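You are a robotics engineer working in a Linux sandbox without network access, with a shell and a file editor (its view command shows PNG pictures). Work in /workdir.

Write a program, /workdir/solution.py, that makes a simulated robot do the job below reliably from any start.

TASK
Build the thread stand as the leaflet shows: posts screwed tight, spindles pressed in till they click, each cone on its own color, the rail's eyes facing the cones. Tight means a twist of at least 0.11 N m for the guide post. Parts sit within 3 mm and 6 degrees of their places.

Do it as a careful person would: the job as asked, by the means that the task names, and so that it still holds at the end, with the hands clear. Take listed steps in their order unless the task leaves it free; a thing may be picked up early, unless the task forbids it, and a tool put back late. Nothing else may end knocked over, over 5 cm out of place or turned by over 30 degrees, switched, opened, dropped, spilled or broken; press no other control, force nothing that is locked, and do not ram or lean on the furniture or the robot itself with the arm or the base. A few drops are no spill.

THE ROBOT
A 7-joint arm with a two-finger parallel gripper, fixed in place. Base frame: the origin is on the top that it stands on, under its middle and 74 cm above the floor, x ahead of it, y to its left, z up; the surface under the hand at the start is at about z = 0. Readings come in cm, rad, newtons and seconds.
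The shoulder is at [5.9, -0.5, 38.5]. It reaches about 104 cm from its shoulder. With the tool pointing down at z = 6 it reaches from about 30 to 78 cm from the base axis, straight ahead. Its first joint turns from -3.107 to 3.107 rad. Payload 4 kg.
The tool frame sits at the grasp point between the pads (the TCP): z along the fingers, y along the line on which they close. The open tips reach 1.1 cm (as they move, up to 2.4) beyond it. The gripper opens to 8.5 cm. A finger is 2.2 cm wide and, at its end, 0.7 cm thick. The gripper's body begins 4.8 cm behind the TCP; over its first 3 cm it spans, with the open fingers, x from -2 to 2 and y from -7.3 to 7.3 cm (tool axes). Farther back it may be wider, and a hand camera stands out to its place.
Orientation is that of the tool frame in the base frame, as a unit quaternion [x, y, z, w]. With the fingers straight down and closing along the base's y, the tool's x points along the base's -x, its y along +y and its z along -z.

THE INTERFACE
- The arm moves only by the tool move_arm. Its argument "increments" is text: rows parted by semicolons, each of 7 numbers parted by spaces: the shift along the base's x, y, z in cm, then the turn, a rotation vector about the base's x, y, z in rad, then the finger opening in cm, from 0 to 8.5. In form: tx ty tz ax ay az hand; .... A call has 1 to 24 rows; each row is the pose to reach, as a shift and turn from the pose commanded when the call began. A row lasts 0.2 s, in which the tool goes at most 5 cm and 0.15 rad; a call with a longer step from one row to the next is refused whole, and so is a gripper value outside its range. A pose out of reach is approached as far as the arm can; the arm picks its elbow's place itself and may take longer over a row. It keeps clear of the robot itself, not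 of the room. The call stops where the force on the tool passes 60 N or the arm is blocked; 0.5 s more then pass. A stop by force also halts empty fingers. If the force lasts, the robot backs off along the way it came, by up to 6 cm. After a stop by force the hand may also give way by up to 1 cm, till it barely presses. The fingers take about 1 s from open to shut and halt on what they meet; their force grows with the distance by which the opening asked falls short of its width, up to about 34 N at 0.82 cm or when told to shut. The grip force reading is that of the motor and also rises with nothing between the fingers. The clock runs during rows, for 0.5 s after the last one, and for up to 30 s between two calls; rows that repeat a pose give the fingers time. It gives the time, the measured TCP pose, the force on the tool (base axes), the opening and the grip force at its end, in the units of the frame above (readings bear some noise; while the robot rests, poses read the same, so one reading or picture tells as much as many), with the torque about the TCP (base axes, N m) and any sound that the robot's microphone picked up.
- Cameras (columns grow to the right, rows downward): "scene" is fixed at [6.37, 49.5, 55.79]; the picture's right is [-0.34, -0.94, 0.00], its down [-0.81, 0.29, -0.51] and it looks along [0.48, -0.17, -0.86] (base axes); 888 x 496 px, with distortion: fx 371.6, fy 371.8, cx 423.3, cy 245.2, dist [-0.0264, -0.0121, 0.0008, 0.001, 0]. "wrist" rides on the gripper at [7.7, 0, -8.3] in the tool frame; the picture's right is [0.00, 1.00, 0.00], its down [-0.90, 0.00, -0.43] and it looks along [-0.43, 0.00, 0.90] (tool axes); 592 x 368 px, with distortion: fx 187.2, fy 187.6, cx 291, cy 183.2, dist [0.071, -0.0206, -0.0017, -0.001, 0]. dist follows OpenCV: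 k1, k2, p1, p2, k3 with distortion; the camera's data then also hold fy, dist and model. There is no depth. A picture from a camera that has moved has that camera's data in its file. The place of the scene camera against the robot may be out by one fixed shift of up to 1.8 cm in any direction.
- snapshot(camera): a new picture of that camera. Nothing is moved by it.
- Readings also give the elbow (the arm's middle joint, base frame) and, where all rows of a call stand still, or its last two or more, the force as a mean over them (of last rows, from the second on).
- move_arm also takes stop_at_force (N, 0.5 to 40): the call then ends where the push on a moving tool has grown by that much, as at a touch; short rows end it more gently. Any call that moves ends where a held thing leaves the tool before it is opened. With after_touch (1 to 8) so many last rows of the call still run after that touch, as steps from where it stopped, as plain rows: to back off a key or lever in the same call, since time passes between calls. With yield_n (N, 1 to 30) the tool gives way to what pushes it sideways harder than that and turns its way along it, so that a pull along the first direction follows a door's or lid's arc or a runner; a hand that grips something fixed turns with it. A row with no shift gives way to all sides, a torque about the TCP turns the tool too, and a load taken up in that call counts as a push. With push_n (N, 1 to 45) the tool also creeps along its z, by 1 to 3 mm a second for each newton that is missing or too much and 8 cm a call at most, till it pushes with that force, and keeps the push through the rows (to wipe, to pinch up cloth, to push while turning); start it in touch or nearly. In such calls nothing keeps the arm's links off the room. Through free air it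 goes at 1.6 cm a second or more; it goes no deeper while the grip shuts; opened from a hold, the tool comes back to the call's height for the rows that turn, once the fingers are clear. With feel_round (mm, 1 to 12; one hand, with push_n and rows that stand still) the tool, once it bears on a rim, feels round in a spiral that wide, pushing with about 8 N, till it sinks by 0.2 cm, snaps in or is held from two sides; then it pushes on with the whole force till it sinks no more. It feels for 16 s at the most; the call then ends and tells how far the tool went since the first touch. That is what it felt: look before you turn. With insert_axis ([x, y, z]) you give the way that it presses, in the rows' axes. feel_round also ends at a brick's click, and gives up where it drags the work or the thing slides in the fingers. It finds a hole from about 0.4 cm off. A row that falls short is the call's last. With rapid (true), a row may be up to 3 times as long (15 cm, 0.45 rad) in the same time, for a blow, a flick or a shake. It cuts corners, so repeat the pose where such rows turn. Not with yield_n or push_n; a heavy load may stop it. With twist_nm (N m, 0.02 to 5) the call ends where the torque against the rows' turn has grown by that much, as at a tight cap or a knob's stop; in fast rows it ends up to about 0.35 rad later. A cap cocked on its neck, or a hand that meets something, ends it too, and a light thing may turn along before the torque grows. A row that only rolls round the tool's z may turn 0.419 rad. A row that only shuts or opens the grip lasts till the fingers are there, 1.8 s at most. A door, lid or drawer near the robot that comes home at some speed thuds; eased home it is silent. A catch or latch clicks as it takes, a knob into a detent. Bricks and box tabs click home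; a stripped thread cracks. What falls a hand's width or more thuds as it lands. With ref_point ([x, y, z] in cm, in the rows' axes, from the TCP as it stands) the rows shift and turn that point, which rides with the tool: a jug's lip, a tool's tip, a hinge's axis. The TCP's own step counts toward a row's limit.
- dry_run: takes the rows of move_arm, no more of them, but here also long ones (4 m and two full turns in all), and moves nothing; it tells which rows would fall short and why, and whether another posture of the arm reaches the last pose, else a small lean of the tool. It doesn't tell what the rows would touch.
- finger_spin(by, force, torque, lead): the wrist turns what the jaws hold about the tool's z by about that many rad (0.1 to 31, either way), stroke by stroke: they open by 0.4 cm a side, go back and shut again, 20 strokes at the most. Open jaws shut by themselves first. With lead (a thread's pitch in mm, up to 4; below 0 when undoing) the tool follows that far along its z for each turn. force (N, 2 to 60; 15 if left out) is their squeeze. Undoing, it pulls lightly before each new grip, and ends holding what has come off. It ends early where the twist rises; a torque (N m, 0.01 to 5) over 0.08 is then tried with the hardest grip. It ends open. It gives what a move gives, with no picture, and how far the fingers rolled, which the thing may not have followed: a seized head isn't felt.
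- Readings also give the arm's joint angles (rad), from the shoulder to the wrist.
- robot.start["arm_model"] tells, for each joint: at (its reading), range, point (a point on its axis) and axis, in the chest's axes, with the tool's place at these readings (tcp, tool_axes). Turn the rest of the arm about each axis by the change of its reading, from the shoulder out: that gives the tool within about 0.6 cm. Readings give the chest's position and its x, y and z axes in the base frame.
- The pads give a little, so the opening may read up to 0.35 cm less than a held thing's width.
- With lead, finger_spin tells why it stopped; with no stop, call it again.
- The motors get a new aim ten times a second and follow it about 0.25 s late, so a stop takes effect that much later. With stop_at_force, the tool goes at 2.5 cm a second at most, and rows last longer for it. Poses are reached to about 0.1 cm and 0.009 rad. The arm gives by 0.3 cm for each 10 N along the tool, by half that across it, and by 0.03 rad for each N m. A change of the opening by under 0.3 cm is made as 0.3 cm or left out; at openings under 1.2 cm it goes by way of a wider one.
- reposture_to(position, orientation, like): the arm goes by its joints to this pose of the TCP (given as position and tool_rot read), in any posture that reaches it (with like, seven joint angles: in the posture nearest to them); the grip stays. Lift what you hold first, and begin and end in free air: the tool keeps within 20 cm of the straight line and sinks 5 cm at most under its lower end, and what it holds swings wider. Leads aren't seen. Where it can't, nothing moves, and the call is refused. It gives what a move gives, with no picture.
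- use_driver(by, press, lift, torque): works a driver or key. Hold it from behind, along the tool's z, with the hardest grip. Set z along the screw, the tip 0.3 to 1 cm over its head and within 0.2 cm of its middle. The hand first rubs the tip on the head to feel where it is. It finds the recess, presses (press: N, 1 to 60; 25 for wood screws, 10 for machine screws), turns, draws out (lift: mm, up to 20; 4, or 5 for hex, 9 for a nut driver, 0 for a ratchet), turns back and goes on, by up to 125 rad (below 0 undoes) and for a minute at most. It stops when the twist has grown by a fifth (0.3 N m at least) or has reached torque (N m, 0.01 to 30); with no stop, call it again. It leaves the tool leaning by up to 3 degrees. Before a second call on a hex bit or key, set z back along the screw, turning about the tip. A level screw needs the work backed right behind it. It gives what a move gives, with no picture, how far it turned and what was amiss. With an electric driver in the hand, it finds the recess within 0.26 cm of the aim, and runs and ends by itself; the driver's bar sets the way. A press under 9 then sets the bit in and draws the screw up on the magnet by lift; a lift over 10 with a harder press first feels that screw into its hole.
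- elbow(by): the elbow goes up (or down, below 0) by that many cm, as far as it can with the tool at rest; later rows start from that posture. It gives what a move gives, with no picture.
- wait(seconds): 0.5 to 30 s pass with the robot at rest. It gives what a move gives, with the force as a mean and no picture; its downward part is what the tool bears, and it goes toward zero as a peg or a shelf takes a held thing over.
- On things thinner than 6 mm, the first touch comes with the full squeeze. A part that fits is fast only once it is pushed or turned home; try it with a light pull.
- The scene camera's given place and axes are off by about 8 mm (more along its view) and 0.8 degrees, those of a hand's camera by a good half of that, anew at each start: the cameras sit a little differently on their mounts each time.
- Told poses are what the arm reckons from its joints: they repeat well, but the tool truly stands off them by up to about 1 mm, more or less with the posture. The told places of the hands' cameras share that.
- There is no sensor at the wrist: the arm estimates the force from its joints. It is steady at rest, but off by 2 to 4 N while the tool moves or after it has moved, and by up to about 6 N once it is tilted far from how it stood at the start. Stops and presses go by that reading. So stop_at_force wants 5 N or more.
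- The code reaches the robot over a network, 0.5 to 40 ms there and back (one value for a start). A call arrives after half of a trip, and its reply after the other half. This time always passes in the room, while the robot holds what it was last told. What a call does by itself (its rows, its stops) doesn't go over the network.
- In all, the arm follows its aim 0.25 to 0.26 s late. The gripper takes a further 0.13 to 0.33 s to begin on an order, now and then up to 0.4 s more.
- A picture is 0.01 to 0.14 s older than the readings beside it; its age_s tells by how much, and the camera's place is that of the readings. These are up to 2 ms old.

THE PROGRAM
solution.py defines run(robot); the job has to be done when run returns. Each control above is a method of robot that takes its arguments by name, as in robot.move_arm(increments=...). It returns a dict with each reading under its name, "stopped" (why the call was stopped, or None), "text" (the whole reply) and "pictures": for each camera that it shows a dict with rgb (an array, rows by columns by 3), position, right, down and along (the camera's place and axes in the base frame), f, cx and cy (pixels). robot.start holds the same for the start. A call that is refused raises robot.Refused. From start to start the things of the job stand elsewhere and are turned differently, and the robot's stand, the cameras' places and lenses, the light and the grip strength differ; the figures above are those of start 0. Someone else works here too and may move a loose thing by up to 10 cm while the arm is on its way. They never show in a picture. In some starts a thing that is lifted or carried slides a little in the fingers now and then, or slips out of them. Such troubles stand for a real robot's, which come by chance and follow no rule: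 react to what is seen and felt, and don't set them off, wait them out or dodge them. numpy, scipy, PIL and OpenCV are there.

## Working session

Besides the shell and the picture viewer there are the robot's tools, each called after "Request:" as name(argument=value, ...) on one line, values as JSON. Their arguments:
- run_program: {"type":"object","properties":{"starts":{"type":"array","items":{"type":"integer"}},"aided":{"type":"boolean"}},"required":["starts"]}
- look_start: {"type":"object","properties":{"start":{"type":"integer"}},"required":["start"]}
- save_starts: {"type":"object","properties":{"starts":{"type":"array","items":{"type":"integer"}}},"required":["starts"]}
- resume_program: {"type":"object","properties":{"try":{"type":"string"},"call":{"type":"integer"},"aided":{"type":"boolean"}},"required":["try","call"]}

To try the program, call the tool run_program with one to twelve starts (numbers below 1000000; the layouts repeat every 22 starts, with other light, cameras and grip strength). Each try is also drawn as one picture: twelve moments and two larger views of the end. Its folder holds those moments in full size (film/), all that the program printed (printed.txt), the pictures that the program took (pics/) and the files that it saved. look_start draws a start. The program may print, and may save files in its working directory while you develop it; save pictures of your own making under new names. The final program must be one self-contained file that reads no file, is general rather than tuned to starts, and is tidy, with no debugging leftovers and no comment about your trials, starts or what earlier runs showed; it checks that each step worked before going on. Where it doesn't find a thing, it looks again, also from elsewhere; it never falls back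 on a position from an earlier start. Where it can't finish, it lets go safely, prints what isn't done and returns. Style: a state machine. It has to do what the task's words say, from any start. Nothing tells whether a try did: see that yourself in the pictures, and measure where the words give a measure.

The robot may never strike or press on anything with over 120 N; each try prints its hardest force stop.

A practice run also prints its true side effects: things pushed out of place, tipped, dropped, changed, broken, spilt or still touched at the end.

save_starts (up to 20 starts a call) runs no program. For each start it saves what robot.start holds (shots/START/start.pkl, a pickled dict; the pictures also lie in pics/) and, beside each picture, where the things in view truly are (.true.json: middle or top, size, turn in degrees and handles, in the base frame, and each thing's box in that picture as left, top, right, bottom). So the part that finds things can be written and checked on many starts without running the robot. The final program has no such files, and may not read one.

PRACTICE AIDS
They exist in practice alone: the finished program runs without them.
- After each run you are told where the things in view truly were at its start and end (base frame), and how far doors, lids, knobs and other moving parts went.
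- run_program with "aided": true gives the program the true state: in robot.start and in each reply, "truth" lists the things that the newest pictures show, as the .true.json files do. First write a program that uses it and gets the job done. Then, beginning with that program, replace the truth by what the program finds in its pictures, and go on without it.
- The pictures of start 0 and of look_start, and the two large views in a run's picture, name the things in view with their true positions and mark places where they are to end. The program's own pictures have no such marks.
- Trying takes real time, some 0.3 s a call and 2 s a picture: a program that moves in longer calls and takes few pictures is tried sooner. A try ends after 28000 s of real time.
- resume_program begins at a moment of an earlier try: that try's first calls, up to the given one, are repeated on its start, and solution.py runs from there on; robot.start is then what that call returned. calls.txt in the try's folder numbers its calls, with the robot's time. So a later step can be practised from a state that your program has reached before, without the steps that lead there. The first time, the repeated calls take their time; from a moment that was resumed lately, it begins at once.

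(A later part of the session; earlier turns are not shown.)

```bash
cd /workdir; cat src/30_vision.py
```

```text
# ---------------------------------------------------------------- pictures

# Mean and spread of log(red/green), log(blue/green) and log(brightness), all relative to the mat.
MATERIALS = {
    "mat": ((0.0, 0.0, -0.03), (0.055, 0.065, 0.24)),
    "wood": ((0.16, -0.28, 0.15), (0.08, 0.09, 0.24)),
    "carpet": ((0.14, -0.10, 0.0), (0.05, 0.06, 0.25)),
    "white": ((0.04, -0.11, 0.42), (0.06, 0.07, 0.16)),
    "pink": ((0.74, 0.32, -0.15), (0.20, 0.13, 0.45)),
    "yellow": ((0.13, -0.82, 0.0), (0.10, 0.22, 0.40)),
    "blue": ((-0.33, 0.33, -0.35), (0.11, 0.12, 0.45)),
    "teal": ((-0.46, -0.03, -0.05), (0.13, 0.08, 0.45)),
    "black": ((0.04, -0.08, -1.0), (0.07, 0.09, 0.32)),
    "brown": ((0.25, -0.27, -0.68), (0.08, 0.09, 0.28)),
    "red": ((0.42, -0.17, -0.05), (0.11, 0.10, 0.30)),
}
CAMOUFLAGED, HIDDEN = 1, 2  # in a cover: pixels that show a part's colour anyway; pixels with something in the way


def look_up(image, pixels):
    """The image's values at pixel positions of any array shape."""
    rows, columns = pixels[..., 1].round().astype(int), pixels[..., 0].round().astype(int)
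    return image[rows.clip(0, image.shape[0] - 1), columns.clip(0, image.shape[1] - 1)]


class View:
    """One picture with its camera. The mount is the camera's true place relative to the told one."""

    def __init__(self, picture, mount, tool=None, opening=None):
        rgb = picture["rgb"].astype(np.float32)
        self.light, self.size = (rgb / 255) ** 2.2, np.array(rgb.shape[1::-1])
        u, _, vt = np.linalg.svd(np.column_stack([picture["right"], picture["down"], picture["along"]]))
        self.told = Pose(picture["position"], u @ vt)
        self.focal = np.array([picture["f"], picture.get("fy", picture["f"])])
        self.centre = np.array([picture["cx"], picture["cy"]])
        self.distortion = np.array(picture.get("dist", np.zeros(5)))[:4]
        self.tool, self.opening = tool, opening
        logs = np.log(cv2.GaussianBlur(rgb, (0, 0), 0.6) + 10)
        self.colour = np.dstack([logs[..., 0] - logs[..., 1], logs[..., 2] - logs[..., 1], logs.mean(-1)])
        self.shares = {}
        self.remount(mount)

    def remount(self, mount):
        self.pose = self.told.nudged(mount)
        self.hand = HIDDEN * self.paint([self.tool(piece) for piece in hand_pieces(self.opening)] if self.tool else [], 2)

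    def project(self, points, pose=None):
        """Pixel positions of points, and whether they lie in the picture."""
        q = (pose or self.pose).local(points).astype(points.dtype)
        x, y = np.moveaxis(q[..., :2] / np.maximum(q[..., 2:], 0.05), -1, 0)
        k1, k2, p1, p2 = self.distortion
        r = np.minimum(x * x + y * y, 3.3)
        gain = 1 + k1 * r + k2 * r * r
        pixels = self.centre + self.focal * np.stack([x * gain + 2 * p1 * x * y + p2 * (r + 2 * x * x),
                                                      y * gain + 2 * p2 * x * y + p1 * (r + 2 * y * y)], -1)
        return pixels, (r < 3.3) & ((pixels > 3) & (pixels < self.size - 4)).all(-1)

    def paint(self, pieces, margin):
        """A mask of the hulls of these point sets."""
        mask = np.zeros(self.size[::-1], np.uint8)
        for piece in pieces:
            ahead = piece[self.pose.local(piece)[:, 2] > 0.3]
            if len(ahead) > 2:
                pixels = self.project(ahead)[0].clip(-3000, 3000)
                cv2.fillConvexPoly(mask, cv2.convexHull(pixels.round().astype(np.int32)), 1)
        return cv2.dilate(mask, np.ones((2 * margin + 1,) * 2, np.uint8))

    def cover(self, parts, camouflage=()):
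        """A mask of what the hand and these parts hide, and of some camouflaged patches."""
        hidden = HIDDEN * self.paint([part.pose(piece) for part in parts for piece in part.shape.pieces()], 1)
        return np.max([self.hand, hidden, CAMOUFLAGED * self.paint(camouflage, 2)], 0)

    def sample(self, image, points, cover=None):
        """The image's values at points, and whether these are in plain sight."""
        pixels, inside = self.project(points)
        return look_up(image, pixels), inside & (look_up(self.hand if cover is None else cover, pixels) == 0)

    def classify(self, mat_colour):
        """Works out each pixel's share of every material."""
        colour = self.colour - np.float32(mat_colour)
        odds = np.array([np.exp(-0.5 * (((colour - np.float32(mean)) / np.float32(spread)) ** 2).sum(-1).clip(0, 60))
                         for mean, spread in MATERIALS.values()])
        self.shares = dict(zip(MATERIALS, odds / (odds.sum(0) + 1e-7)))
        self.shares["red"] = cv2.morphologyEx(self.shares["red"], cv2.MORPH_CLOSE, np.ones((7, 7)))
        self.shares.update(vivid=self.share(RINGS), light=1.5 * colour[..., 2], warm=2 * (colour[..., 0] - colour[..., 1]))

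    def share(self, materials):
        return np.minimum(sum(self.shares[m] for m in materials), 1)

    def find_edges(self, shape, pose, cover, reach, floor=-np.inf):
        """Looks for a shape's edges within reach (pixels) of where the pose puts them.

        Gives the edge points in the shape's frame, the pixels found, their normals, and how many were in sight.
        """
        points, tangents, outs, materials = shape.edges(pose.local(self.pose.p))
        pixels, keep = self.project(pose(points))
        along = unit(self.project(pose(points + 0.01 * unit(tangents)))[0] - pixels)
        normals = along[:, ::-1] * [1, -1]
        normals *= np.sign(((self.project(pose(points + 0.01 * outs))[0] - pixels) * normals).sum(-1))[:, None]
        steps = np.arange(-reach - 2, reach + 2.01, 0.25)
        lines = pixels[:, None] + steps[:, None] * normals[:, None]
        free = look_up(cover, lines) < np.where(np.isin(materials, list(RINGS)), CAMOUFLAGED, HIDDEN)[:, None]
        keep &= free[:, np.abs(steps) <= 2].all(-1) & (pose(points)[:, 2] > floor)
        if not keep.any():
            return points[keep], pixels[keep], normals[keep], 0
        points, pixels, normals, materials, lines, free = (a[keep] for a in (points, pixels, normals, materials, lines, free))
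        profiles = cv2.remap(self.light, lines.astype(np.float32), None, cv2.INTER_LINEAR, borderMode=cv2.BORDER_REPLICATE)
        slope = np.linalg.norm(gaussian_filter1d(profiles, 3, axis=1, order=1, mode="nearest"), axis=-1)
        slope *= 460 / (profiles.mean((1, 2))[:, None] + 0.01) ** 0.55
        weight = np.ones_like(slope)
        for material in set(materials) & set(self.shares):
            rows = materials == material
            share = look_up(self.shares[material], lines[rows])
            weight[rows] = (-14 * gaussian_filter1d(share, 5, axis=1, order=1, mode="nearest")).clip(0.03, 1)
        weight *= (np.abs(steps) <= reach) * np.exp(-0.5 * (steps / reach) ** 2) * free
        peak = np.zeros_like(slope, bool)
        peak[:, 1:-1] = (slope[:, 1:-1] >= slope[:, :-2]) & (slope[:, 1:-1] > slope[:, 2:])
        merit = slope * weight * peak
        rows, best = np.arange(len(points)), merit.argmax(1).clip(1, len(steps) - 2)
        before, top, after = (slope[rows, best + k] for k in (-1, 0, 1))
        offset = steps[best] + 0.125 * ((before - after) / (before - 2 * top + after - 1e-9)).clip(-1, 1)
        found = (top > 4) & (merit[rows, best] > 1.2)
        return points[found], (pixels + offset[:, None] * normals)[found], normals[found], len(points)


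class Freedom:
    """The ways a pose may be off: spreads of shift and turn along the axes of a frame, about its origin."""

    def __init__(self, frame, spreads):
        self.frame, self.spreads = frame, np.array(spreads, float)

    def apply(self, pose, amounts):
        return self.frame.nudged(amounts * self.spreads) @ self.frame.inverse() @ pose


def fit_edges(shape, pose, freedom, views, covers, reaches=(5, 3, 2), floor=-np.inf):
    """The pose that lays a shape's edges on the pictures', and the share of edges in sight that it meets."""
    amounts, met = np.zeros(6), 0.0
    for reach in reaches:
        found = [view.find_edges(shape, freedom.apply(pose, amounts), cover, reach, floor)
                 for view, cover in zip(views, covers)]

        def misses(trial):
            moved = freedom.apply(pose, trial)
            return np.concatenate([((view.project(moved(points))[0] - pixels) * normals).sum(-1)
                                   for view, (points, pixels, normals, _) in zip(views, found)])

        counts = [len(f[0]) for f in found]
        if sum(counts) < 8:
            return pose, 0.0
        trust = np.repeat([100 / max(n, 25) for n in counts], counts)
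        for _ in range(5):
            miss = misses(amounts)
            slopes = np.column_stack([(misses(amounts + 0.01 * e) - miss) / 0.01 for e in np.eye(6)])
            weights = trust / (1 + (miss / (0.25 * reach)) ** 2)
            amounts = amounts - np.linalg.solve(slopes.T @ (weights[:, None] * slopes) + np.eye(6),
                                                slopes.T @ (weights * miss) + amounts)
        met = (np.abs(misses(amounts)) < 0.8).sum() / sum(f[3] for f in found)
    return freedom.apply(pose, amounts), met


def likeness(shape, origins, axes, views, covers, floor=-np.inf):
    """For many poses of a part: how well each patch shows its material, less what shows of it where it should not.

    Also gives how much of the part is in sight, summed over the views.
    """
    origins, axes = np.float32(origins)[:, None], np.float32(axes)[:, None]
    h, r, turn, out, rise, area = np.float32(shape.patches.T)
    low, high = shape.body
    stations = np.float32(np.r_[np.linspace(low + 0.3, high - 0.3, 6), low, high])
    widths = np.float32(shape.radius(np.clip(stations, low + 0.01, high - 0.01)))[:, None]
    hit, weight, stray, margin = np.zeros((4, len(origins)))
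    for view, cover in zip(views, covers):
        eye, own = np.float32(view.pose.p), view.share(shape.colours)
        across = unit(np.cross(axes, eye - origins))
        radial = np.cos(turn)[:, None] * np.cross(across, axes) + np.sin(turn)[:, None] * across
        points = origins + h[:, None] * axes + r[:, None] * radial
        facing = ((out[:, None] * radial + rise[:, None] * axes) * unit(eye - points)).sum(-1)
        facing = area * (facing - 0.15).clip(0) * (points[..., 2] > floor)
        facing /= facing.sum(-1, keepdims=True) + 1e-6
        for material in set(shape.patch_materials):
            which = shape.patch_materials == material
            values, seen = view.sample(own if material == "any" else view.shares[material], points[:, which], cover)
            seen = seen * facing[:, which]
            if material == "any":
                stray, margin = stray + (values * seen).sum(-1), margin + seen.sum(-1)
            else:
                hit, weight = hit + (values * seen).sum(-1), weight + seen.sum(-1)
        middles = origins + stations[:, None] * axes
        gaps = 0.2 + 0.01 * np.linalg.norm(eye - middles, axis=-1, keepdims=True)
        to_eye = unit(eye - middles)
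        beyond = np.cross(across, to_eye) * (widths * np.abs((to_eye * axes).sum(-1, keepdims=True)) + gaps)
        ends = (middles + beyond * np.float32([[0]] * 6 + [[1], [-1]]))[:, 6:]
        sides = [(middles + side * (widths + gaps) * across)[:, :6] for side in (-1, 1)]
        values, seen = view.sample(own, np.hstack([*sides, ends]), cover)
        seen = seen * np.r_[[0.05] * 12, 0.2, 0.2] * (middles[:, [*range(6), *range(8)], 2] > floor)
        stray, margin = stray + (values * seen).sum(-1), margin + seen.sum(-1)
    return hit / (weight + 0.1) - stray / (margin + 0.05), weight


def improve_likeness(shape, pose, freedom, views, covers, floor=-np.inf):
    """The pose of best likeness nearby, by drawing poses ever closer round the best ones."""
    draws = np.random.default_rng(0)
    mean, spread = np.zeros(6), np.ones(6)
    origin, axis = freedom.frame.local(pose.p), pose.axis @ freedom.frame.R
    for _ in range(6):
        amounts = np.vstack([mean, mean + spread * draws.standard_normal((250, 6))])
        steps = amounts * freedom.spreads
        turns = Rotation.from_rotvec(steps[:, 3:])
        merit = likeness(shape, freedom.frame(turns.apply(origin) + steps[:, :3]), turns.apply(axis) @ freedom.frame.R.T,
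                         views, covers, floor)[0] - 0.01 * (amounts ** 2).sum(-1)
        best = amounts[np.argsort(-merit)[:20]]
        mean, spread = best.mean(0), best.std(0) + 0.03
    return freedom.apply(pose, mean)


def floor_plan(views, images, frame, half, step):
    """What the views agree on over a level rectangle (rows along its x), NaN where none sees it."""
    xs, ys = (np.arange(-h, h + 1e-6, step) for h in half)
    points = frame(grid(xs, ys, [0])).reshape(len(xs), len(ys), 3)
    layers = []
    for view, image in zip(views, images):
        values, seen = view.sample(image, points)
        layers.append(np.where(seen[..., None], values.reshape(*seen.shape, -1), np.nan))
    return np.ma.median(np.ma.masked_invalid(layers), axis=0).filled(np.nan).astype(np.float32)


def match_pattern(plan, frame, pattern, corner, step, yaws):
    """The pose at which a pattern, whose first cell lies at corner, best matches a square floor plan."""
    pivot, best = (len(plan) - 1) / 2, (frame, 0.0)
    for yaw in yaws:
        turned = cv2.warpAffine(plan, cv2.getRotationMatrix2D((pivot, pivot), -yaw / DEG, 1), plan.shape[1::-1],
                                borderMode=cv2.BORDER_REPLICATE)
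        _, alike, _, (column, row) = cv2.minMaxLoc(cv2.matchTemplate(turned, pattern, cv2.TM_CCOEFF_NORMED))
        if alike > best[1]:
            offset = (np.array([row, column]) - pivot) * step - corner
            best = frame @ level([0, 0, 0], yaw) @ Pose([*offset, 0]), alike
    return best


def search_base(views, middle, radius):
    """The base's likeliest pose within a radius, by its pattern of colours, and how alike it is."""
    step, frame = 0.5, level(at_height(middle, BASE_TOP))
    plan = floor_plan(views, [view.colour[..., :2] for view in views], frame, [radius + 18] * 2, step)
    if np.isnan(plan).all():
        return frame, 0.0
    plan = np.where(np.isnan(plan), np.nanmedian(plan, (0, 1)), plan)
    xs, ys = (np.arange(m - h - 1, m + h + 1.01, step) for m, h in zip(BOARD_MIDDLE, BOARD_HALF))
    cells = grid(xs, ys)
    pattern = np.zeros((len(cells), 2), np.float32)
    pattern[(np.abs(cells - BOARD_MIDDLE) < BOARD_HALF).all(-1)] = MATERIALS["wood"][0][:2]
    for colour, centre in RINGS.items():
        rho = np.linalg.norm(cells - centre, axis=-1)
        pattern[(rho > RING_RADII[0]) & (rho < RING_RADII[1])] = MATERIALS[colour][0][:2]
    pattern = cv2.GaussianBlur(pattern.reshape(len(xs), len(ys), 2), (0, 0), 0.8)
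    return match_pattern(plan, frame, pattern, cells[0], step, np.arange(0, 360, 4) * DEG)


def search_mat(views, middle):
    """The mat's pose, with its y toward the robot, and how alike it is."""
    step, frame = 0.5, level(at_height(middle, MAT_TOP))
    plan = floor_plan(views, [view.share(["mat"]) for view in views], frame, [62, 62], step)
    xs, ys = (np.arange(-h - 3, h + 3.01, step) for h in MAT_HALF)
    cells = grid(xs, ys)
    pattern = (np.abs(cells) < MAT_HALF).all(-1).reshape(len(xs), len(ys)).astype(np.float32)
    plan = np.nan_to_num(plan[..., 0], nan=0.3)
    rough = match_pattern(plan, frame, pattern, cells[0], step, np.arange(0, 180, 4) * DEG)[0]
    mat, alike = match_pattern(plan, frame, pattern, cells[0], step, rough.yaw + np.arange(-3, 3.1, 0.5) * DEG)
    return level(mat.p, mat.yaw + (np.pi if mat.local([0, 0, 0])[1] < 0 else 0)), alike


def search_bank(views, mat):
    """How far the table is seen to be clear on the robot's side of the mat."""
    depth, length = 16, MAT_HALF[0] + 12
    frame = mat @ Pose([0, MAT_HALF[1] + 1 + depth / 2, -MAT_TOP])
    plan = floor_plan(views, [view.share(["wood", "red"]) for view in views], frame, [length, depth / 2], 1.0)
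    blocked = ~(cv2.blur(np.nan_to_num(plan[..., 0]), (1, 3)) > 0.4)
    blocked[:, -1] = True
    return Bank(mat, np.arange(-length, length + 0.5), minimum_filter1d(blocked.argmax(1), 9))


def calibrate(views, base):
    """The wrist camera's mount and the base's pose that agree best in all views, and the usual miss in pixels."""
    spreads = np.array([0.5, 0.5, 0.5, 0.01, 0.01, 0.01, 2, 2, 0.03, 0.1])
    x = np.zeros(10)

    def base_at(y):
        return base.nudged(np.r_[y[6:9] * spreads[6:9], 0, 0, y[9] * spreads[9]])

    for reach in (12, 8, 5, 3, 2, 2):
        found = [view.find_edges(BOARD, base_at(x), view.hand, reach) for view in views]

        def misses(y):
            return np.concatenate([((view.project(base_at(y)(points), view.told.nudged(y[:6] * spreads[:6]))[0] - pixels)
                                    * normals).sum(-1) for view, (points, pixels, normals, _) in zip(views, found)] + [0.3 * y])

        x = least_squares(misses, x, loss="cauchy", f_scale=0.2 * reach, max_nfev=12).x
        for view in views:
            view.remount(x[:6] * spreads[:6])
    return x[:6] * spreads[:6], base_at(x), np.median(np.abs(misses(x)))
```

```bash
cd /workdir; cat src/50_arm.py src/60_plan.py
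```

```text
# ---------------------------------------------------------------- the arm

DOWN = np.diag([1.0, -1.0, -1.0])  # the tool with its fingers down and its x along the base's x
CAMERA = np.array([7.7, 0.0, -8.3])  # in the tool's frame
WRIST_TO_TCP, WRIST_REACH = 30.95, 72.3
WIDE_OPEN = 8.5


class Setback(Exception):
    """Something did not go as planned; the job backs off and takes stock."""


class Slip(Setback):
    """The held part has left the fingers."""


def tool_at(point, yaw, pitch=0.0):
    """A tool pose whose x is headed along yaw and whose fingers are pitched that way."""
    return Pose(point, rot(yaw * UP) @ DOWN @ rot([0, pitch, 0]))


def tilt_of(tool):
    return angle_between(tool.axis, -UP)


class Arm:
    def __init__(self, robot, scene):
        self.robot, self.scene = robot, scene
        self.held = self.grip = None  # the part in the fingers, and its pose in the tool's frame
        self.held_width = 0.0
        self.opening = WIDE_OPEN
        self.note(robot.start)
        self.aim = self.tool  # the pose commanded, round which the measured one scatters
        points = np.array(robot.start["arm_model"]["point"]) + robot.start["chest position"]
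        self.shoulder = at_height(points[0], points[1][2])

    def note(self, reply, aim=None):
        """Takes in the readings after a call that was to end at the aim."""
        self.tool = Pose(reply["position"], Rotation.from_quat(reply["tool_rot"]).as_matrix())
        self.joints, self.width = reply["joint angles"], reply["grip_width"]
        self.force, self.stopped = np.array(reply["contact_force"]), reply.get("stopped") or ""
        self.aim = self.tool if self.stopped or aim is None else aim
        miss = self.aim.inverse() @ self.tool
        if abs(self.force[2]) < 4 and (np.linalg.norm(miss.p) > 0.17 or np.linalg.norm(rotvec(miss.R)) > 0.015):
            self.aim = self.tool
        part = self.held
        if part:
            part.pose = self.tool @ self.grip
            if part.shape is SPINDLE and any(sound in str(reply.get("heard")) for sound in ("snap", "click")):
                part.home = True
            if "left the tool" in self.stopped or self.width < 0.6 * self.held_width:
                self.held, part.pose = None, Pose(at_height(part.pose.p, self.scene.ground(part.pose.p)), part.pose.R)
                raise Slip(f"the {part.name} slipped out of the fingers")
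        return reply

    def span(self, tool):
        """From the shoulder to the wrist."""
        return tool.p - WRIST_TO_TCP * tool.axis - self.shoulder

    def roll(self, tool):
        """About how far the last joint is turned at a pose."""
        return wrap(bearing((swing(tool.axis, -UP) @ tool.R)[:, 0]) - bearing(self.span(tool)))

    def reaches(self, tool):
        return 30 < np.linalg.norm(self.span(tool)) < WRIST_REACH and abs(self.roll(tool)) < 168 * DEG

    def coordinates(self, tool):
        """Position, heading and lean of a pose; a straight line in them keeps the last joint in its range."""
        roll = self.roll(tool)
        if tool is self.tool:
            roll = self.joints[6] + wrap(roll - self.joints[6])
        yaw = bearing(self.span(tool)) + roll
        return np.r_[tool.p, yaw, (rot(-yaw * UP) @ rotvec(swing(-UP, tool.axis)))[:2]]

    def line(self, stops, step):
        """Poses along straight lines through coordinates, drawn in where they would be out of reach."""
        poses = []
        for a, b in zip(stops, stops[1:]):
            count = np.ceil(max(np.linalg.norm((b - a)[:3]) / step, np.linalg.norm((b - a)[3:]) / 0.1, 1e-3))
            for c in np.linspace(a, b, int(count) + 1)[1:]:
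                tool = Pose(c[:3], rot(c[3] * UP) @ rot([c[4], c[5], 0]) @ DOWN)
                span = self.span(tool)
                excess = np.hypot(*span[:2]) - np.sqrt(max(WRIST_REACH ** 2 - span[2] ** 2, 0))
                poses.append(tool.shifted(-max(excess, 0) * unit(span * [1, 1, 0])))
        return poses

    def clearance(self, tools, opening, load=None, but=(), floors=1.0):
        """The gap that the hand keeps at each pose; load is (shape, grip) of a part in it."""
        balls = hand_balls(opening)
        if load:
            own = load[0].balls()
            balls = np.vstack([balls, np.c_[load[1](own[:, :3]), own[:, 3]]])
        return self.scene.clearance(np.array([tool(balls[:, :3]) for tool in tools]), balls[:, 3], but, floors)

    def gaps(self, tools, opening=None):
        """Clearances of the hand as it is now, with what it holds."""
        if self.held:
            return self.clearance(tools, self.width, (self.held.shape, self.grip), [self.held])
        return self.clearance(tools, opening or self.opening)

    def rows(self, tools):
        steps = [(*(tool.p - self.aim.p), *rotvec(tool.R @ self.aim.R.T), self.opening) for tool in tools]
        return ";".join(" ".join(f"{value:.4f}" for value in step) for step in steps)

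    def follow(self, tools, **options):
        """Moves through poses a row apart; tells whether it was stopped on the way."""
        for i in range(0, len(tools), 24):
            self.note(self.robot.move_arm(increments=self.rows(tools[i:i + 24]), **options), tools[i:i + 24][-1])
            if self.stopped:
                return True
        return False

    def can_follow(self, tools):
        """Asks the robot whether it could go through these poses."""
        picked = [tools[i] for i in np.unique(np.linspace(0, len(tools) - 1, 24).round().astype(int))]
        try:
            return "fall short" not in self.robot.dry_run(increments=self.rows(picked))["text"]
        except self.robot.Refused:
            return False

    def route(self, goal, opening):
        """The lowest way to a pose, up, over and down, that keeps clear of everything; None if there is none."""
        start, end = self.coordinates(self.tool), self.coordinates(goal)
        margin = min(1.5, *(self.gaps([self.tool, goal], opening) - 0.15))
        step = 2.5 if self.held else 3.5
        for height in [None, *np.arange(max(start[2], end[2]), 44, 2.5)]:
            a, b = (np.r_[c[:2], height or c[2], c[3:]] for c in (start, end))
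            for turns in ([], [np.r_[a[:3], b[3:]]], [np.r_[b[:3], a[3:]]]):
                stops = [start, a, *turns, b, end]
                stops = [c for c, last in zip(stops, [None, *stops]) if last is None or np.abs(c - last).max() > 1e-6]
                if len(stops) == 1:
                    return [goal]
                if self.gaps(self.line(stops, 1.2), opening).min() > margin:
                    tools = self.line(stops, step)
                    if self.can_follow(tools):
                        return tools
        return None

    def travel(self, goal, opening=None):
        """Goes to a pose through free air."""
        opening = 0.0 if self.held else opening or self.opening
        if abs(opening - self.opening) > 0.3 and self.gaps([self.tool], opening)[0] > 0.3:
            self.set_fingers(opening)
        tools = self.route(goal, self.opening)
        if tools is None:
            raise Setback("there is no free way for the hand")
        if self.follow(tools + tools[-1:]) or np.linalg.norm(self.tool.p - goal.p) > 0.8:
            raise Setback("the arm was stopped on its way")
        if abs(opening - self.opening) > 0.3:
            self.set_fingers(opening)

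    def go_straight(self, goal, step=1.0, **options):
        """Goes straight to a pose nearby; tells whether it was stopped on the way."""
        shift, turn = goal.p - self.aim.p, rotvec(goal.R @ self.aim.R.T)
        count = int(max(np.linalg.norm(shift) / step, np.linalg.norm(turn) / 0.06)) + 1
        return self.follow([Pose(self.aim.p + t * shift, rot(t * turn) @ self.aim.R)
                            for t in np.linspace(0, 1, count + 1)[1:]], **options)

    def shift(self, by, step=1.0, **options):
        return self.go_straight(self.aim.shifted(by), step, **options)

    def bring(self, own, point, turn=np.eye(3)):
        """Brings a point of the tool's frame to a point nearby, turning the tool as well."""
        goal = Pose(point - turn @ self.tool.R @ own, turn @ self.aim.R)
        self.go_straight(goal)
        if self.aim is self.tool and not self.stopped:
            self.go_straight(goal)

    def lower(self, by, force):
        """Goes down to a touch that is due after so far, slowly at the last; tells whether it touched."""
        depths = np.r_[np.arange(by - 1.0, 0.2, -0.45)[::-1], np.arange(by + 1.0, max(by - 0.9, 0.05), -0.2)[::-1]]
        return self.follow([self.aim.shifted(-depth * UP) for depth in depths], stop_at_force=force)

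    def back_out(self, way, most=14.0):
        """Moves the way given until the hand and its load are in free air."""
        lengths = np.arange(0.5, most, 0.5)
        tools = [self.tool.shifted(way * length) for length in lengths]
        gaps = np.where([np.linalg.norm(self.span(tool)) < WRIST_REACH + 0.5 for tool in tools], self.gaps(tools), -9)
        self.go_straight(Pose(tools[np.argmax(np.minimum(gaps, 1.7))].p, self.aim.R), step=1.2)

    def set_fingers(self, opening):
        self.opening = float(np.clip(opening, 0, WIDE_OPEN))
        self.follow([self.aim] * 2)

    def let_go(self):
        self.held = None
        self.set_fingers(self.width + 1.3)

    def right_elbow(self):
        """Brings the elbow back up if it has wandered to one side."""
        if abs(self.joints[2]) > 0.8:
            self.note(self.robot.elbow(by=15), self.aim)

    def look(self):
        """A picture from the wrist camera."""
        picture = self.robot.snapshot(camera="wrist")["pictures"]["wrist"]
        view = View(picture, self.scene.mount, self.tool, self.width)
        if self.scene.mat_colour is not None:
            self.scene.classify(view)
        return view

    def viewpoint(self, target, distance, roll, pitch):
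        """The tool pose that has the target ahead of the fingers in the picture, from this distance."""
        tool = tool_at([0, 0, 0], bearing(target - self.shoulder) + roll, pitch)
        return tool.shifted(target - tool(CAMERA + distance * np.array([-0.21, 0, 0.98])))

    def look_at(self, target, distance, roll=None, pitch=0.0, unlike=()):
        """Takes a picture of a point from a free place, near the angles asked and unlike the views given."""
        roll = np.clip(self.roll(self.tool), -2, 2) if roll is None else roll
        choices = []
        for more, turn, lean in grid([0, 4, 9], np.arange(-135, 136, 22.5) * DEG, np.arange(-24, 37, 12) * DEG):
            tool = self.viewpoint(target, distance + more, turn, lean)
            if self.reaches(tool) and all(angle_between(tool(CAMERA) - target, v.pose.p - target) > 0.4 for v in unlike):
                choices.append((more / 10 + abs(turn - roll) / 2 + 2 * abs(lean - pitch), tool))
        for _, tool in sorted(choices, key=lambda choice: choice[0])[:40]:
            if self.gaps([tool], WIDE_OPEN)[0] > 2 and self.route(tool, self.opening):
                self.travel(tool, WIDE_OPEN)
                return self.look()
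        raise Setback("there is no place to look from")


# ---------------------------------------------------------------- choosing grips and places

MOST_TILT = 52 * DEG  # of the tool from straight down


class Seat:
    """A part's place on the base. Heights are those of the part's lower end over the base's top."""

    def __init__(self, name, parts, place, entry, sunk, home):
        self.name, self.parts, self.place, self.shape = name, parts, place, parts[0].shape
        self.entry, self.sunk, self.home = entry, sunk, home  # at the first touch; surely in; as far as it is pushed
        self.part, self.tries = None, 0

    def holds(self, part, base):
        """Whether a part is in this seat, fastened or not."""
        pose = base.inverse() @ part.pose
        if self.shape is RAIL:
            holes = np.array(sorted(pose(RAIL.hole_centres), key=lambda hole: hole[0]))
            return pose.R[1, 0] < 0 and np.abs(holes - np.c_[STUDS, [self.home + RAIL.half[1]] * 2]).max() < 0.5
        play = 0.5 if self.shape in (POST, SPINDLE, CUSHION) else 0.3
        return angle_between(pose.axis, UP) < 5 * DEG and pose.p[2] < self.sunk and np.linalg.norm(pose.p[:2] - self.place) < play


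def seats_of(scene):
    """The seats in the leaflet's order."""
    return [*(Seat("a guide post screwed onto its stud", scene.posts, stud, STUD_HEIGHT, 0.75, THREAD) for stud in STUDS),
            *(Seat(f"a spindle pressed into the {colour} ring", scene.spindles, place, 0.0, -0.7, -1.2)
              for colour, place in RINGS.items()),
            *(Seat(f"the {colour} cone on its spindle", [scene.cones[colour]], place, 7.0, 0.6, 0.0)
              for colour, place in RINGS.items()),
            Seat("the pincushion in the brass ring", [scene.cushion], BRASS_RING, BRASS_HEIGHT, 0.3, 0.0),
            Seat("the rail on the posts' pins", [scene.rail], (0.0, STUDS[0][1]), POST.length, 14.85, 14.5)]


def rail_at(underside, eyes):
    """The level rail with the middle of its underside at a point and its eyes headed that way."""
    x = heading(eyes)
    pose = Pose([0, 0, 0], np.column_stack([x, UP, np.cross(x, UP)]))
    return pose.shifted(underside - pose([0, -RAIL.half[1], RAIL.length / 2]))


def turned_over(rail):
    """The rail's pose as it reads from its other end; it looks the same either way."""
    return rail @ Pose(RAIL.length * UP, DOWN)


class Plan:
    """Where to grip a part and where to take it."""

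    def __init__(self, pick, grip, width, goal=None, seated=False):
        self.pick, self.grip, self.width = pick, grip, width  # grip: the part's pose in the tool's frame
        self.goal, self.seated = goal, seated  # the part's pose at the end; none where it stays in place

    @property
    def opening(self):
        return self.width + 1.8


class Planner:
    def __init__(self, arm):
        self.arm, self.scene = arm, arm.scene

    def grips(self, part):
        """Yields (cost, tool pose in the part's frame, width) for all the ways to hold a part."""
        shape = part.shape
        if shape is RAIL:
            flat = abs(part.pose.R[2, 1]) > 0.6
            for offset, turn in grid([2.7, 5.0], np.arange(0, 360, 90) * DEG):
                if (abs(np.sin(turn)) > 0.5) == flat:
                    for way in (-1, 1):
                        pose = Pose(UP * shape.length / 2, rot(turn * UP) @ DOWN @ rot([0, way * np.pi / 2, 0]))
                        yield offset / 3, pose @ Pose([-offset, 0, 0]), 2 * RAIL.half[0 if flat else 1]
            return
        heights = {POST: (12.8, 10, 7.5), SPINDLE: (5.95, 5.0), CUSHION: (3.25, 2.5, 1.6)}.get(shape, (6.3, 4.7))
        pitches = (0, 10, 20, 28, 36, 44) if part.upright else (42, 50, 66, 90, 114, 135)
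        for rank, height in enumerate(heights):
            width = 2 * (shape.r.max() if shape is CUSHION else shape.radius(height - 1.5 * (shape.r.max() > 2)))
            for pitch in {sign * p for p in pitches for sign in (-1, 1)}:
                for turn in np.arange(0, 360, 15) * DEG:
                    yield 0.5 * rank + abs(pitch) / 15, tool_at(height * UP, turn, pitch * DEG), width

    def picks(self, part, square=True):
        """Yields the plans to pick a part up that are in reach and clear, the easiest first, with their costs.

        A rail that is only to be fetched nearer need not be gripped square to its faces.
        """
        arm, choices = self.arm, []
        for cost, hold, width in self.grips(part):
            for lean in ([0] if square or part.shape is not RAIL else range(-18, 19, 3)):
                pick = part.pose @ level([0, 0, 0], lean * DEG) @ hold
                if tilt_of(pick) < MOST_TILT and arm.reaches(pick) and arm.reaches(pick.shifted(2 * UP)):
                    choices.append((cost + abs(lean) / 3 + 3 * abs(pick.R[2, 1]) + (arm.roll(pick) / 2.2) ** 4
                                    + 0.1 * abs(arm.roll(pick) - arm.roll(arm.tool)), len(choices), hold, pick, width))
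        for cost, _, hold, pick, width in sorted(choices):
            lift = self.lift_off_ground(part, pick, width)
            if lift is None:
                continue
            plan = Plan(pick @ Pose(lift), (hold @ Pose(lift)).inverse(), width)
            way_in = [plan.pick.shifted(-back * plan.pick.axis) for back in (0, 1.5, 3, 5, 7)]
            gap = min(arm.clearance(way_in, plan.opening, but=[part], floors=10).min(),
                      arm.clearance(way_in[:1], width, but=[part], floors=10)[0])
            if gap > 0.3:
                yield cost + 2 * max(1.3 - gap, 0), plan

    def lift_off_ground(self, part, pick, width):
        """The shift, in the tool's frame, that keeps the fingertips off the ground and still on a lying part."""
        if part.upright:
            return np.zeros(3)
        axis = part.pose.axis @ pick.R
        away = -unit((UP - axis[2] * axis) * [1, 0, 1])
        tips = grid([-1.1, 1.1], [-width / 2 - 0.7, width / 2 + 0.7], [fingertip(width)])
        short = (self.scene.ground(pick(tips)) + 0.17 - pick(tips)[:, 2]).max()
        lift = max(short, 0) / max((pick.R @ away)[2], 0.2)
        return lift * away if (-tips @ away).max() - lift > (-0.25 if part.shape is RAIL else 0.25) else None

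    def best_place(self, part, plan, goals, entry):
        """The (cost, goal) at which a part can best be lowered by entry with this grip; None if at none."""
        arm, choices = self.arm, []
        for cost, goal in goals:
            tool = goal @ plan.grip.inverse()
            if tilt_of(tool) < MOST_TILT and arm.reaches(tool) and arm.reaches(tool.shifted((entry + 2) * UP)):
                roll = arm.roll(tool)
                choices.append((cost + (roll / 2.2) ** 4 + 0.15 * abs(roll - arm.roll(plan.pick)), len(choices), goal, tool))
        best = None
        for cost, _, goal, tool in sorted(choices)[:30]:
            if best and cost >= best[0]:
                break
            ways = [tool.shifted(h * UP) for h in np.arange(0, entry + 3, 1.5)] + [tool.shifted(-h * tool.axis) for h in (2, 4, 6)]
            gap = arm.clearance(ways, plan.width + 1.2, but=[part], floors=10).min()
            if gap > 0.3 and (best is None or cost + 2 * max(2 - gap, 0) < best[0]):
                best = cost + 2 * max(2 - gap, 0), goal
        return best

    def seat_goals(self, seat):
        point = self.scene.base([*seat.place, seat.home])
        if seat.shape is RAIL:
            goal = rail_at(point, self.scene.base.yaw - np.pi / 2)
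            return [(0, goal), (0, turned_over(goal))]
        return [(0, level(point, yaw)) for yaw in np.arange(0, 360, 15) * DEG]

    def free_goals(self, part, lying):
        """Poses on the roomiest spot of the mat at which a part can be gripped afresh."""
        scene, arm = self.scene, self.arm
        spots = scene.mat(grid(np.arange(-38, 39, 2), np.arange(-12, 13, 2), [0]))
        room = np.min([solid.distance(spots + 0.5 * UP) for solid in [scene.board(), *scene.holders, *scene.others(part)]], 0)
        far = np.linalg.norm((spots - arm.shoulder)[:, :2], axis=-1)
        merit = np.minimum(room, 11) - (far - 60).clip(0) * 0.4 - 0.03 * np.linalg.norm(spots - part.middle, axis=-1)
        goals = []
        for rank in range(3):
            spot = spots[np.argmax(merit)]
            merit[np.linalg.norm(spots - spot, axis=-1) < 5] = -np.inf
            for yaw in np.arange(0, 360, 15) * DEG:
                goal = level(spot, yaw)
                if lying:
                    origin, axis = scene.lying(part.shape, spot[None], heading(yaw)[None])
                    level_now = rot(wrap(yaw - bearing(part.pose.axis)) * UP) @ part.pose.R
                    goal = Pose(origin[0], swing(level_now[:, 2], axis[0]) @ level_now)
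                balls = part.shape.balls()
                if scene.clearance(goal(balls[:, :3]) + 0.3 * UP, balls[:, 3], [part], 10) > 1.5:
                    goals.append((rank, goal))
        return goals

    def pair(self, part, goals, entry, seated):
        """The best plan that takes a part to one of the goals, with its cost; None if there is none."""
        best, tried = None, 0
        for cost, plan in self.picks(part, seated):
            if not any(tilt_of(goal @ plan.grip.inverse()) < MOST_TILT for _, goal in goals):
                continue
            place, tried = self.best_place(part, plan, goals, entry), tried + 1
            if place and (best is None or cost + place[0] < best[0]):
                plan.goal, plan.seated = place[1], seated
                best = cost + place[0], plan
            if tried > (12 if best else 80):
                break
        return best

    def in_place(self, part):
        """A plan to grip a part from straight above where it stands; None if there is none."""
        plans = [(cost, plan) for cost, plan in self.picks(part) if tilt_of(plan.pick) < 5 * DEG]
        return min(plans, key=lambda choice: choice[0])[1] if plans else None

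    def to_seat(self, part, seat):
        return self.pair(part, self.seat_goals(seat), seat.entry - seat.home, True)

    def onward(self, part, seat=None):
        """A plan for the part in the fingers: to the seat if it can go there as it is held, or else to a free spot."""
        plan = Plan(self.arm.tool, self.arm.grip, self.arm.width)
        place = seat and self.best_place(part, plan, self.seat_goals(seat), seat.entry - seat.home)
        plan.seated = bool(place)
        for lying in ([True] if part.shape is RAIL else [False, True]):
            place = place or self.best_place(part, plan, self.free_goals(part, lying), 0)
        if not place:
            raise Setback(f"there is no place for the {part.name}")
        plan.goal = place[1]
        return plan

    def to_free_spot(self, part, seat):
        """A plan that stands a part up, or else lays it where it can be picked up for its seat."""
        if part.shape not in (POST, SPINDLE, RAIL):
            found = self.pair(part, self.free_goals(part, False), 0, False)
            if found or part.upright:
                return found
        goals, now = [], part.pose
        for cost, part.pose in self.free_goals(part, True)[::2]:
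            onward = self.seat_goals(seat)[:2]
            for ease, plan in self.picks(part):
                if any(tilt_of(goal @ plan.grip.inverse()) < MOST_TILT for _, goal in onward):
                    goals.append((cost + ease, part.pose))
                    break
        part.pose = now
        return self.pair(part, goals, 0, False) if goals else None
```

```bash
cd /workdir; cat src/70_job.py
```

```text
# ---------------------------------------------------------------- the job

MOST_STEPS, MOST_TRIES, MOST_TOUCHES = 500, 14, 7  # in all; fresh starts for a seat; goes at a seat with one grip
HOVER = 1.8  # of a carried part over its first touch
TIGHT, POST_TORQUE = 0.11, 0.25  # N m
HARDEST_PRESS = 48


def dither(count):
    """Level shifts that wind outward from none, for a part that misses its seat."""
    return 0.05 * np.sqrt(count) * heading(2.4 * count)


class Job:
    """A state machine: each state is a method that returns the next one, or None at the end."""

    def __init__(self, robot):
        self.robot, self.scene = robot, Scene()
        self.arm = Arm(robot, self.scene)
        self.planner = Planner(self.arm)
        self.seats = seats_of(self.scene)
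        self.seat = self.part = self.plan = self.inspected = None
        self.views = []
        self.touches = self.surveys = self.final_checks = 0

    def run(self):
        state, steps = self.find_base, 0
        while state:
            steps += 1
            try:
                state = state() if steps < MOST_STEPS else self.finish()
            except (Setback, self.robot.Refused) as trouble:
                print(f"{state.__name__}: {trouble}")
                state = self.recover if steps < MOST_STEPS + 3 else None
        missing = [seat.name for seat in self.seats if seat.part is None]
        print("Not done: " + "; ".join(missing) if missing else "The thread stand is built.")

    # -- getting to know the table

    def find_base(self):
        scene, arm = self.scene, self.arm
        self.surveys += 1
        if self.surveys > 4:
            return self.finish
        fixed = View(self.robot.snapshot(camera="scene")["pictures"]["scene"], np.zeros(6))
        aim = fixed.pose.p - fixed.pose.axis * fixed.pose.p[2] / fixed.pose.axis[2]
        scene.base, alike = search_base([fixed], aim, 40)
        here, there = bearing(arm.tool.p - arm.shoulder), bearing(aim - arm.shoulder)
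        targets = [at_height(arm.shoulder, 0) + 58 * heading(a) for a in (there, here, 2 * there - here)]
        for target in ([scene.base.p] if alike > 0.75 else []) + targets:
            self.views = [arm.look_at(target, 40, 0, 15 * DEG)]
            scene.base, alike = search_base(self.views, target, 35)
            if alike > 0.75:
                return self.survey
        raise Setback("the base is not to be seen")

    def survey(self):
        """Sees the whole mat from high up, and learns how the wrist camera sits."""
        scene, arm = self.scene, self.arm
        middle = scene.base([*BOARD_MIDDLE, 0])
        sideways = heading(bearing(middle - arm.shoulder) + np.pi / 2)
        for offset, roll, pitch in ((-24, 0, 15), (-8, 90, 0), (8, -90, 0), (24, 0, 15), (34, 0, 25)):
            self.views.append(arm.look_at(middle + offset * sideways, 37, roll * DEG, pitch * DEG))
        scene.learn_colour(self.views)
        for view in self.views:
            scene.classify(view)
        scene.mount, scene.base, miss = calibrate(self.views, scene.base)
        scene.mat, alike = search_mat(self.views, middle)
        if miss > 0.5 or alike < 0.4:
            raise Setback("the pictures of the base and the mat do not agree")
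        scene.bank = search_bank(self.views, scene.mat)
        self.find_parts()
        scene.holders = []
        scene.add_holder(scene.posts)
        scene.add_holder(scene.spindles)
        scene.surveyed = True
        return self.calibrate_closely

    def calibrate_closely(self):
        scene = self.scene
        close = [self.arm.look_at(scene.base.p, 20, roll * DEG, pitch * DEG)
                 for roll, pitch in ((-90, 0), (0, 12), (90, 0), (90, -24))]
        mount, base, miss = calibrate(self.views + close, scene.base)
        if miss > 0.35:
            scene.surveyed = False
            raise Setback("the base has moved while it was measured")
        scene.mount, scene.base = mount, base
        for part in scene.others():
            scene.measure(part, self.views)
        return self.choose if all(part.pose for part in scene.parts) else self.search_table

    def find_parts(self):
        """Checks every loose part against the last views, then looks for those not seen; tells whether all are."""
        scene = self.scene
        for part in scene.others():
            if not part.done and any(scene.is_missing(part, view) for view in self.views):
                part.pose = None
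        for part in scene.parts:
            if part.pose is None:
                scene.search(part, self.views)
        return all(part.pose for part in scene.parts)

    def search_table(self):
        """Looks the mat over from new places until every part is found again."""
        scene, arm = self.scene, self.arm
        for stations in (((0, 0, 0), (26, 0, 0), (-26, 0, 0)),
                         ((-38, 0, 45), (-10, -8, -90), (14, -8, 90), (42, 0, -45)),
                         ((24, 10, 90), (0, 12, -90), (-24, 10, 90))):
            self.views = [arm.look_at(scene.mat([x, y, 0]), 37, roll * DEG, 12 * DEG * (roll == 0))
                          for x, y, roll in stations]
            scene.track_base(self.views)
            if self.find_parts():
                break
        return self.choose

    # -- picking a part up

    def choose(self):
        """Takes the next open seat and the part that is easiest to bring there."""
        base = self.scene.base
        self.seat = seat = next((seat for seat in self.seats if seat.part is None), None)
        if seat is None:
            return self.check_all
        seat.tries += 1
        parts = [part for part in seat.parts if part.pose and not part.done]
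        if not parts:
            seat.tries += 3
            return self.search_table if seat.tries <= MOST_TRIES else self.finish
        self.part = part = min(parts, key=lambda part: (not seat.holds(part, base), not part.upright,
                                                        np.linalg.norm(part.middle - base([*seat.place, 0]))))
        if part.home and seat.holds(part, base):
            return self.accept
        if seat.tries > MOST_TRIES:
            return self.finish
        self.arm.right_elbow()
        return self.make_plan if part.upright or part is self.inspected else self.inspect

    def inspect(self):
        """Measures the part closely from two sides."""
        scene, arm, part = self.scene, self.arm, self.part
        self.views = []
        for _ in range(2):
            self.views.append(arm.look_at(part.middle, 24, pitch=12 * DEG, unlike=self.views))
        scene.track_base(self.views)
        if scene.measure(part, self.views, rough=True) < 0.6 and not scene.search(part, self.views, part.middle, 30):
            return self.search_table
        self.inspected = part
        return self.choose if self.find_parts() or self.seat.tries > 3 else self.search_table

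    def make_plan(self):
        part, seat, planner = self.part, self.seat, self.planner
        self.inspected = None
        if seat.shape in (POST, SPINDLE) and seat.holds(part, self.scene.base):
            self.plan = planner.in_place(part)
        else:
            self.plan = (planner.to_seat(part, seat) or planner.to_free_spot(part, seat) or [None, None])[1]
        if self.plan is None:
            raise Setback(f"there is no way to grip the {part.name}")
        return self.approach

    def approach(self):
        """Goes over the part, and measures it once more from there."""
        scene, arm, part, plan = self.scene, self.arm, self.part, self.plan
        hold = part.pose.inverse() @ plan.pick
        gates = [plan.pick.shifted(-back * plan.pick.axis) for back in np.arange(5, 12)]
        tips = np.array([part.distance(gate([0, 0, 2.4])) for gate in gates])
        gate = gates[np.argmax(np.minimum(tips, 3))]
        arm.travel(arm.line([arm.coordinates(gate)] * 2, 1)[0], plan.opening)
        view, before, middle = arm.look(), part.pose, part.middle
        scene.track_base([view])
        if scene.measure(part, [view]) < FOUND or np.linalg.norm(part.middle - middle) > 0.7:
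            print(f"the {part.name} is not where it was")
            return self.inspect
        if self.seat.tries < 4 and any(scene.is_missing(other, view) for other in scene.others(part) if not other.done):
            print("another part is not where it was")
            return self.search_table
        if part.upright:
            part.pose = Pose(part.pose.p, swing(before.axis, part.pose.axis) @ before.R)
            plan.pick = plan.pick.shifted(part.pose(hold.p) - plan.pick.p)
            grip = plan.pick.inverse() @ part.pose
            plan.grip = Pose(grip.p * [1, 0, 1], swing(grip.axis, grip.axis * [1, 0, 1]) @ grip.R)
        else:
            plan.pick = part.pose @ hold
        return self.grip

    def grip(self):
        arm, part, plan = self.arm, self.part, self.plan
        back = (plan.pick.p - arm.tool.p) @ plan.pick.axis
        arm.go_straight(plan.pick.shifted(-min(back, 5) * plan.pick.axis))
        if arm.go_straight(plan.pick, step=0.5, stop_at_force=10):
            raise Setback(f"the hand met something on its way to the {part.name}")
        arm.set_fingers(0)
        if abs(arm.width - plan.width) > 0.45:
            raise Setback(f"the fingers closed on {arm.width:.1f} cm, not on the {part.name}")
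        arm.held, arm.held_width, arm.grip = part, arm.width, plan.grip
        part.pose, part.home, self.touches = arm.tool @ arm.grip, False, 0
        return self.carry if plan.goal else self.sink

    # -- bringing it to its seat

    def carry(self):
        """Lifts the part and brings it over its goal."""
        arm, seat = self.arm, self.seat
        if arm.gaps([arm.tool])[0] < 1.2:
            arm.back_out(UP)
        if self.plan.seated:
            self.plan = self.planner.onward(self.part, seat)
        rise = HOVER + (seat.entry - seat.home if self.plan.seated else 0)
        arm.travel((self.plan.goal @ arm.grip.inverse()).shifted(rise * UP))
        return self.align if self.plan.seated else self.put_down

    def measure_in_hand(self):
        """Measures how the part lies in the fingers, and gives the picture."""
        arm = self.arm
        view = arm.look()
        if self.scene.measure_held(arm.held, arm.tool, view) < 0.3:
            print(f"the {arm.held.name} is hard to make out in the fingers")
            arm.held.pose = arm.tool @ arm.grip
        arm.grip = arm.tool.inverse() @ arm.held.pose
        return view

    def put_down(self):
        """Sets the part on the mat, to grip it afresh."""
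        arm, part, goal = self.arm, self.part, self.plan.goal
        self.measure_in_hand()
        arm.bring(arm.grip.p, part.pose.p, swing(part.pose.axis, goal.axis))
        arm.lower(max(part.pose.p[2] - goal.p[2], 0), 7)
        self.withdraw()
        return self.inspect

    def withdraw(self):
        self.arm.let_go()
        self.arm.back_out(-self.arm.tool.axis)

    def height(self):
        """Of the held part's lower end over the base's top."""
        return self.part.pose.p[2] - self.scene.base.p[2]

    def align(self):
        """Measures part and base in one picture, and brings the part upright to just over its seat."""
        scene, arm, part, seat = self.scene, self.arm, self.part, self.seat
        self.touches += 1
        if self.touches > MOST_TOUCHES:
            raise Setback(f"the {part.name} does not go into its seat")
        scene.track_base([self.measure_in_hand()])
        if seat.shape is RAIL:
            foot, axis = UP * RAIL.length / 2, part.pose.R[:, 1] * np.sign(part.pose.R[2, 1])
            goal = scene.base([*seat.place, seat.entry + RAIL.half[1] + HOVER])
        else:
            foot, axis = np.zeros(3), part.pose.axis
            goal = scene.base([*seat.place, seat.entry + 0.5]) + dither(self.touches - 1)
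        lean = angle_between(axis, UP)
        if lean > 5 * DEG or np.linalg.norm((part.pose(foot) - goal)[:2]) > 1.5:
            print(f"the {part.name} has slid in the fingers, or the base has moved")
            return self.carry
        if lean > 1 * DEG:
            arm.bring(arm.grip(foot), part.pose(foot), swing(axis, UP))
        if seat.shape is RAIL:
            return self.mount_rail
        arm.bring(arm.grip(foot), goal)
        return self.sink

    def sink(self):
        """Pushes a round part gently down into its seat, feeling for the way if it bears on a rim."""
        arm, part, seat = self.arm, self.part, self.seat
        arm.lower(max(self.height() - seat.home, 0), 9)
        if self.height() > seat.sunk and seat.shape in (POST, SPINDLE, CUSHION):
            arm.follow([arm.aim] * 2, push_n=12, feel_round=3, insert_axis=[0, 0, -1])
        if self.height() > seat.sunk:
            self.measure_in_hand()
        if self.height() > seat.sunk:
            arm.go_straight(Pose(arm.tool.p + (seat.entry + HOVER - self.height()) * UP, arm.aim.R), step=0.6)
            return self.align
        if not arm.stopped:
            arm.go_straight(arm.tool)
        if seat.shape not in (POST, SPINDLE):
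            part.home = True
        if part.home or tilt_of(arm.tool) > 6 * DEG or np.linalg.norm(arm.grip.inverse().p[:2]) > 0.4:
            return self.release
        return self.screw if seat.shape is POST else self.press

    def screw(self):
        arm, part = self.arm, self.part
        arm.held = None
        for _ in range(4):
            arm.note(self.robot.finger_spin(by=31, lead=1.0, torque=POST_TORQUE))
            arm.opening = arm.width
            if arm.stopped:
                break
        slipping = re.search(r"at about ([0-9.]+) N m", arm.stopped)
        part.home = "torque asked" in arm.stopped or bool(slipping and float(slipping.group(1)) > 1.4 * TIGHT)
        if not part.home:
            raise Setback(f"the post has not come tight: {arm.stopped}")
        return self.release

    def press(self):
        """Presses harder and harder till the click, giving way to the side; with no click, tries a light pull."""
        arm, part = self.arm, self.part
        start, slack = arm.aim, arm.force
        for _ in range(14):
            push = arm.force - slack
            if part.home or push[2] > HARDEST_PRESS or arm.shift(0.015 * push * [1, 1, 0] - 0.35 * UP, step=0.2):
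                break
        bottom = Pose(arm.tool.p, start.R)
        if not part.home:
            arm.go_straight(bottom.shifted(0.6 * UP), step=0.4)
            part.home = arm.tool.p[2] - bottom.p[2] < 0.35
        arm.go_straight(bottom, step=0.6)
        return self.release

    def find_pins(self):
        """The tops of the two pins in the order of the rail's holes, from a look past the rail at the nearer post."""
        scene, arm, rail = self.scene, self.arm, self.part
        sides = [arm.aim.shifted(side * scene.base.R[:, 1]) for side in (-3.2, 3.2)]
        arm.go_straight(sides[np.argmax(np.minimum(arm.gaps(sides), 1.5) + [arm.reaches(side) for side in sides])])
        view = arm.look()
        scene.track_base([view])
        pins = scene.base(np.c_[STUDS, [POST.length] * 2])
        pins = pins if (pins[1] - pins[0]) @ rail.pose.axis > 0 else pins[::-1]
        post = min(scene.posts, key=lambda post: np.linalg.norm(post.middle - view.pose.p))
        if scene.measure(post, [view]) > FOUND:
            offset = min(post.pose(UP * POST.length) - pins, key=np.linalg.norm)
            pins = pins + offset * [1, 1, 0] * (np.linalg.norm(offset) < 0.5)
        return pins

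    def mount_rail(self):
        """Lowers the rail onto the pins; an end that bears on its pin is lifted a little and tried beside."""
        arm, rail, seat = self.arm, self.part, self.seat
        pins, middle = self.find_pins(), UP * RAIL.length / 2
        for count in range(13):
            holes = rail.pose(RAIL.hole_centres)
            heights = holes[:, 2] - RAIL.half[1] - self.scene.base.p[2]
            if heights.max() < seat.sunk:
                rail.home = True
                return self.release
            free = heights > seat.entry - 0.5
            lift = seat.entry + 0.35 - heights[free].min() if free.any() else 0.2
            aims = np.where(free[:, None], pins + dither(count), holes)
            for _ in range(3):
                turn = wrap(bearing(aims[1] - aims[0]) - bearing(rail.pose.axis))
                arm.bring(arm.grip(middle), at_height(aims.mean(0), holes[:, 2].mean() + lift), rot(turn * UP))
                if abs(wrap(bearing(aims[1] - aims[0]) - bearing(rail.pose.axis))) < 0.004:
                    break
            arm.lower(heights.mean() + lift - seat.home, 6 if free.any() else 12)
            self.measure_in_hand()
        arm.shift((seat.entry + HOVER - heights.min()) * UP, step=0.4)
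        self.touches += 1
        return self.align

    def release(self):
        """Lets go, backs off and sees whether the part has stayed in its seat."""
        scene, part = self.scene, self.part
        if part.shape is POST:
            part.pose = Pose(scene.base([*self.seat.place, 0 if part.home else THREAD]))
        self.withdraw()
        view = self.arm.look()
        scene.track_base([view])
        if scene.measure(part, [view]) > FOUND and self.seat.holds(part, scene.base):
            return self.choose
        print(f"the {part.name} is not plainly in its seat")
        return self.inspect

    def accept(self):
        self.seat.part, self.part.done = self.part, True
        return self.choose

    def check_all(self):
        """Looks the whole stand over, and opens again any seat that does not show its part."""
        scene, arm = self.scene, self.arm
        self.final_checks += 1
        self.views = []
        for _ in range(2):
            self.views.append(arm.look_at(scene.base([*BOARD_MIDDLE, 6]), 30, pitch=12 * DEG, unlike=self.views))
        scene.track_base(self.views)
        for self.seat in self.seats:
            self.part = part = self.seat.part
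            if part.shape is SPINDLE:
                continue
            if scene.measure(part, self.views, rough=part.shape is RAIL) < FOUND or not self.seat.holds(part, scene.base):
                print(f"the {part.name} is not plainly in its seat")
                if self.final_checks < 4:
                    self.seat.part, part.done = None, False
                    return self.inspect
        return self.finish

    # -- when things go wrong

    def let_down(self):
        """Lowers what is held till it rests, lets go and gets the hand clear."""
        arm = self.arm
        if arm.held:
            arm.lower(max(arm.held.pose.p[2] - self.scene.ground(arm.held.pose.p), 0), 8)
        self.withdraw()

    def recover(self):
        """Gets the hand empty and clear, and takes stock."""
        if self.arm.held and self.plan.seated:
            self.plan.seated = False
            self.plan = self.planner.onward(self.part)
            return self.carry
        self.let_down()
        if not self.scene.surveyed:
            return self.find_base
        if self.part and self.part.pose and not self.part.done and self.part is not self.inspected:
            self.inspected = self.part
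            return self.inspect
        return self.choose

    def finish(self):
        """Leaves the hand empty and well clear of everything."""
        if self.arm.held or self.arm.gaps([self.arm.tool])[0] < 1.5:
            self.let_down()
        return None


def run(robot):
    Job(robot).run()
```

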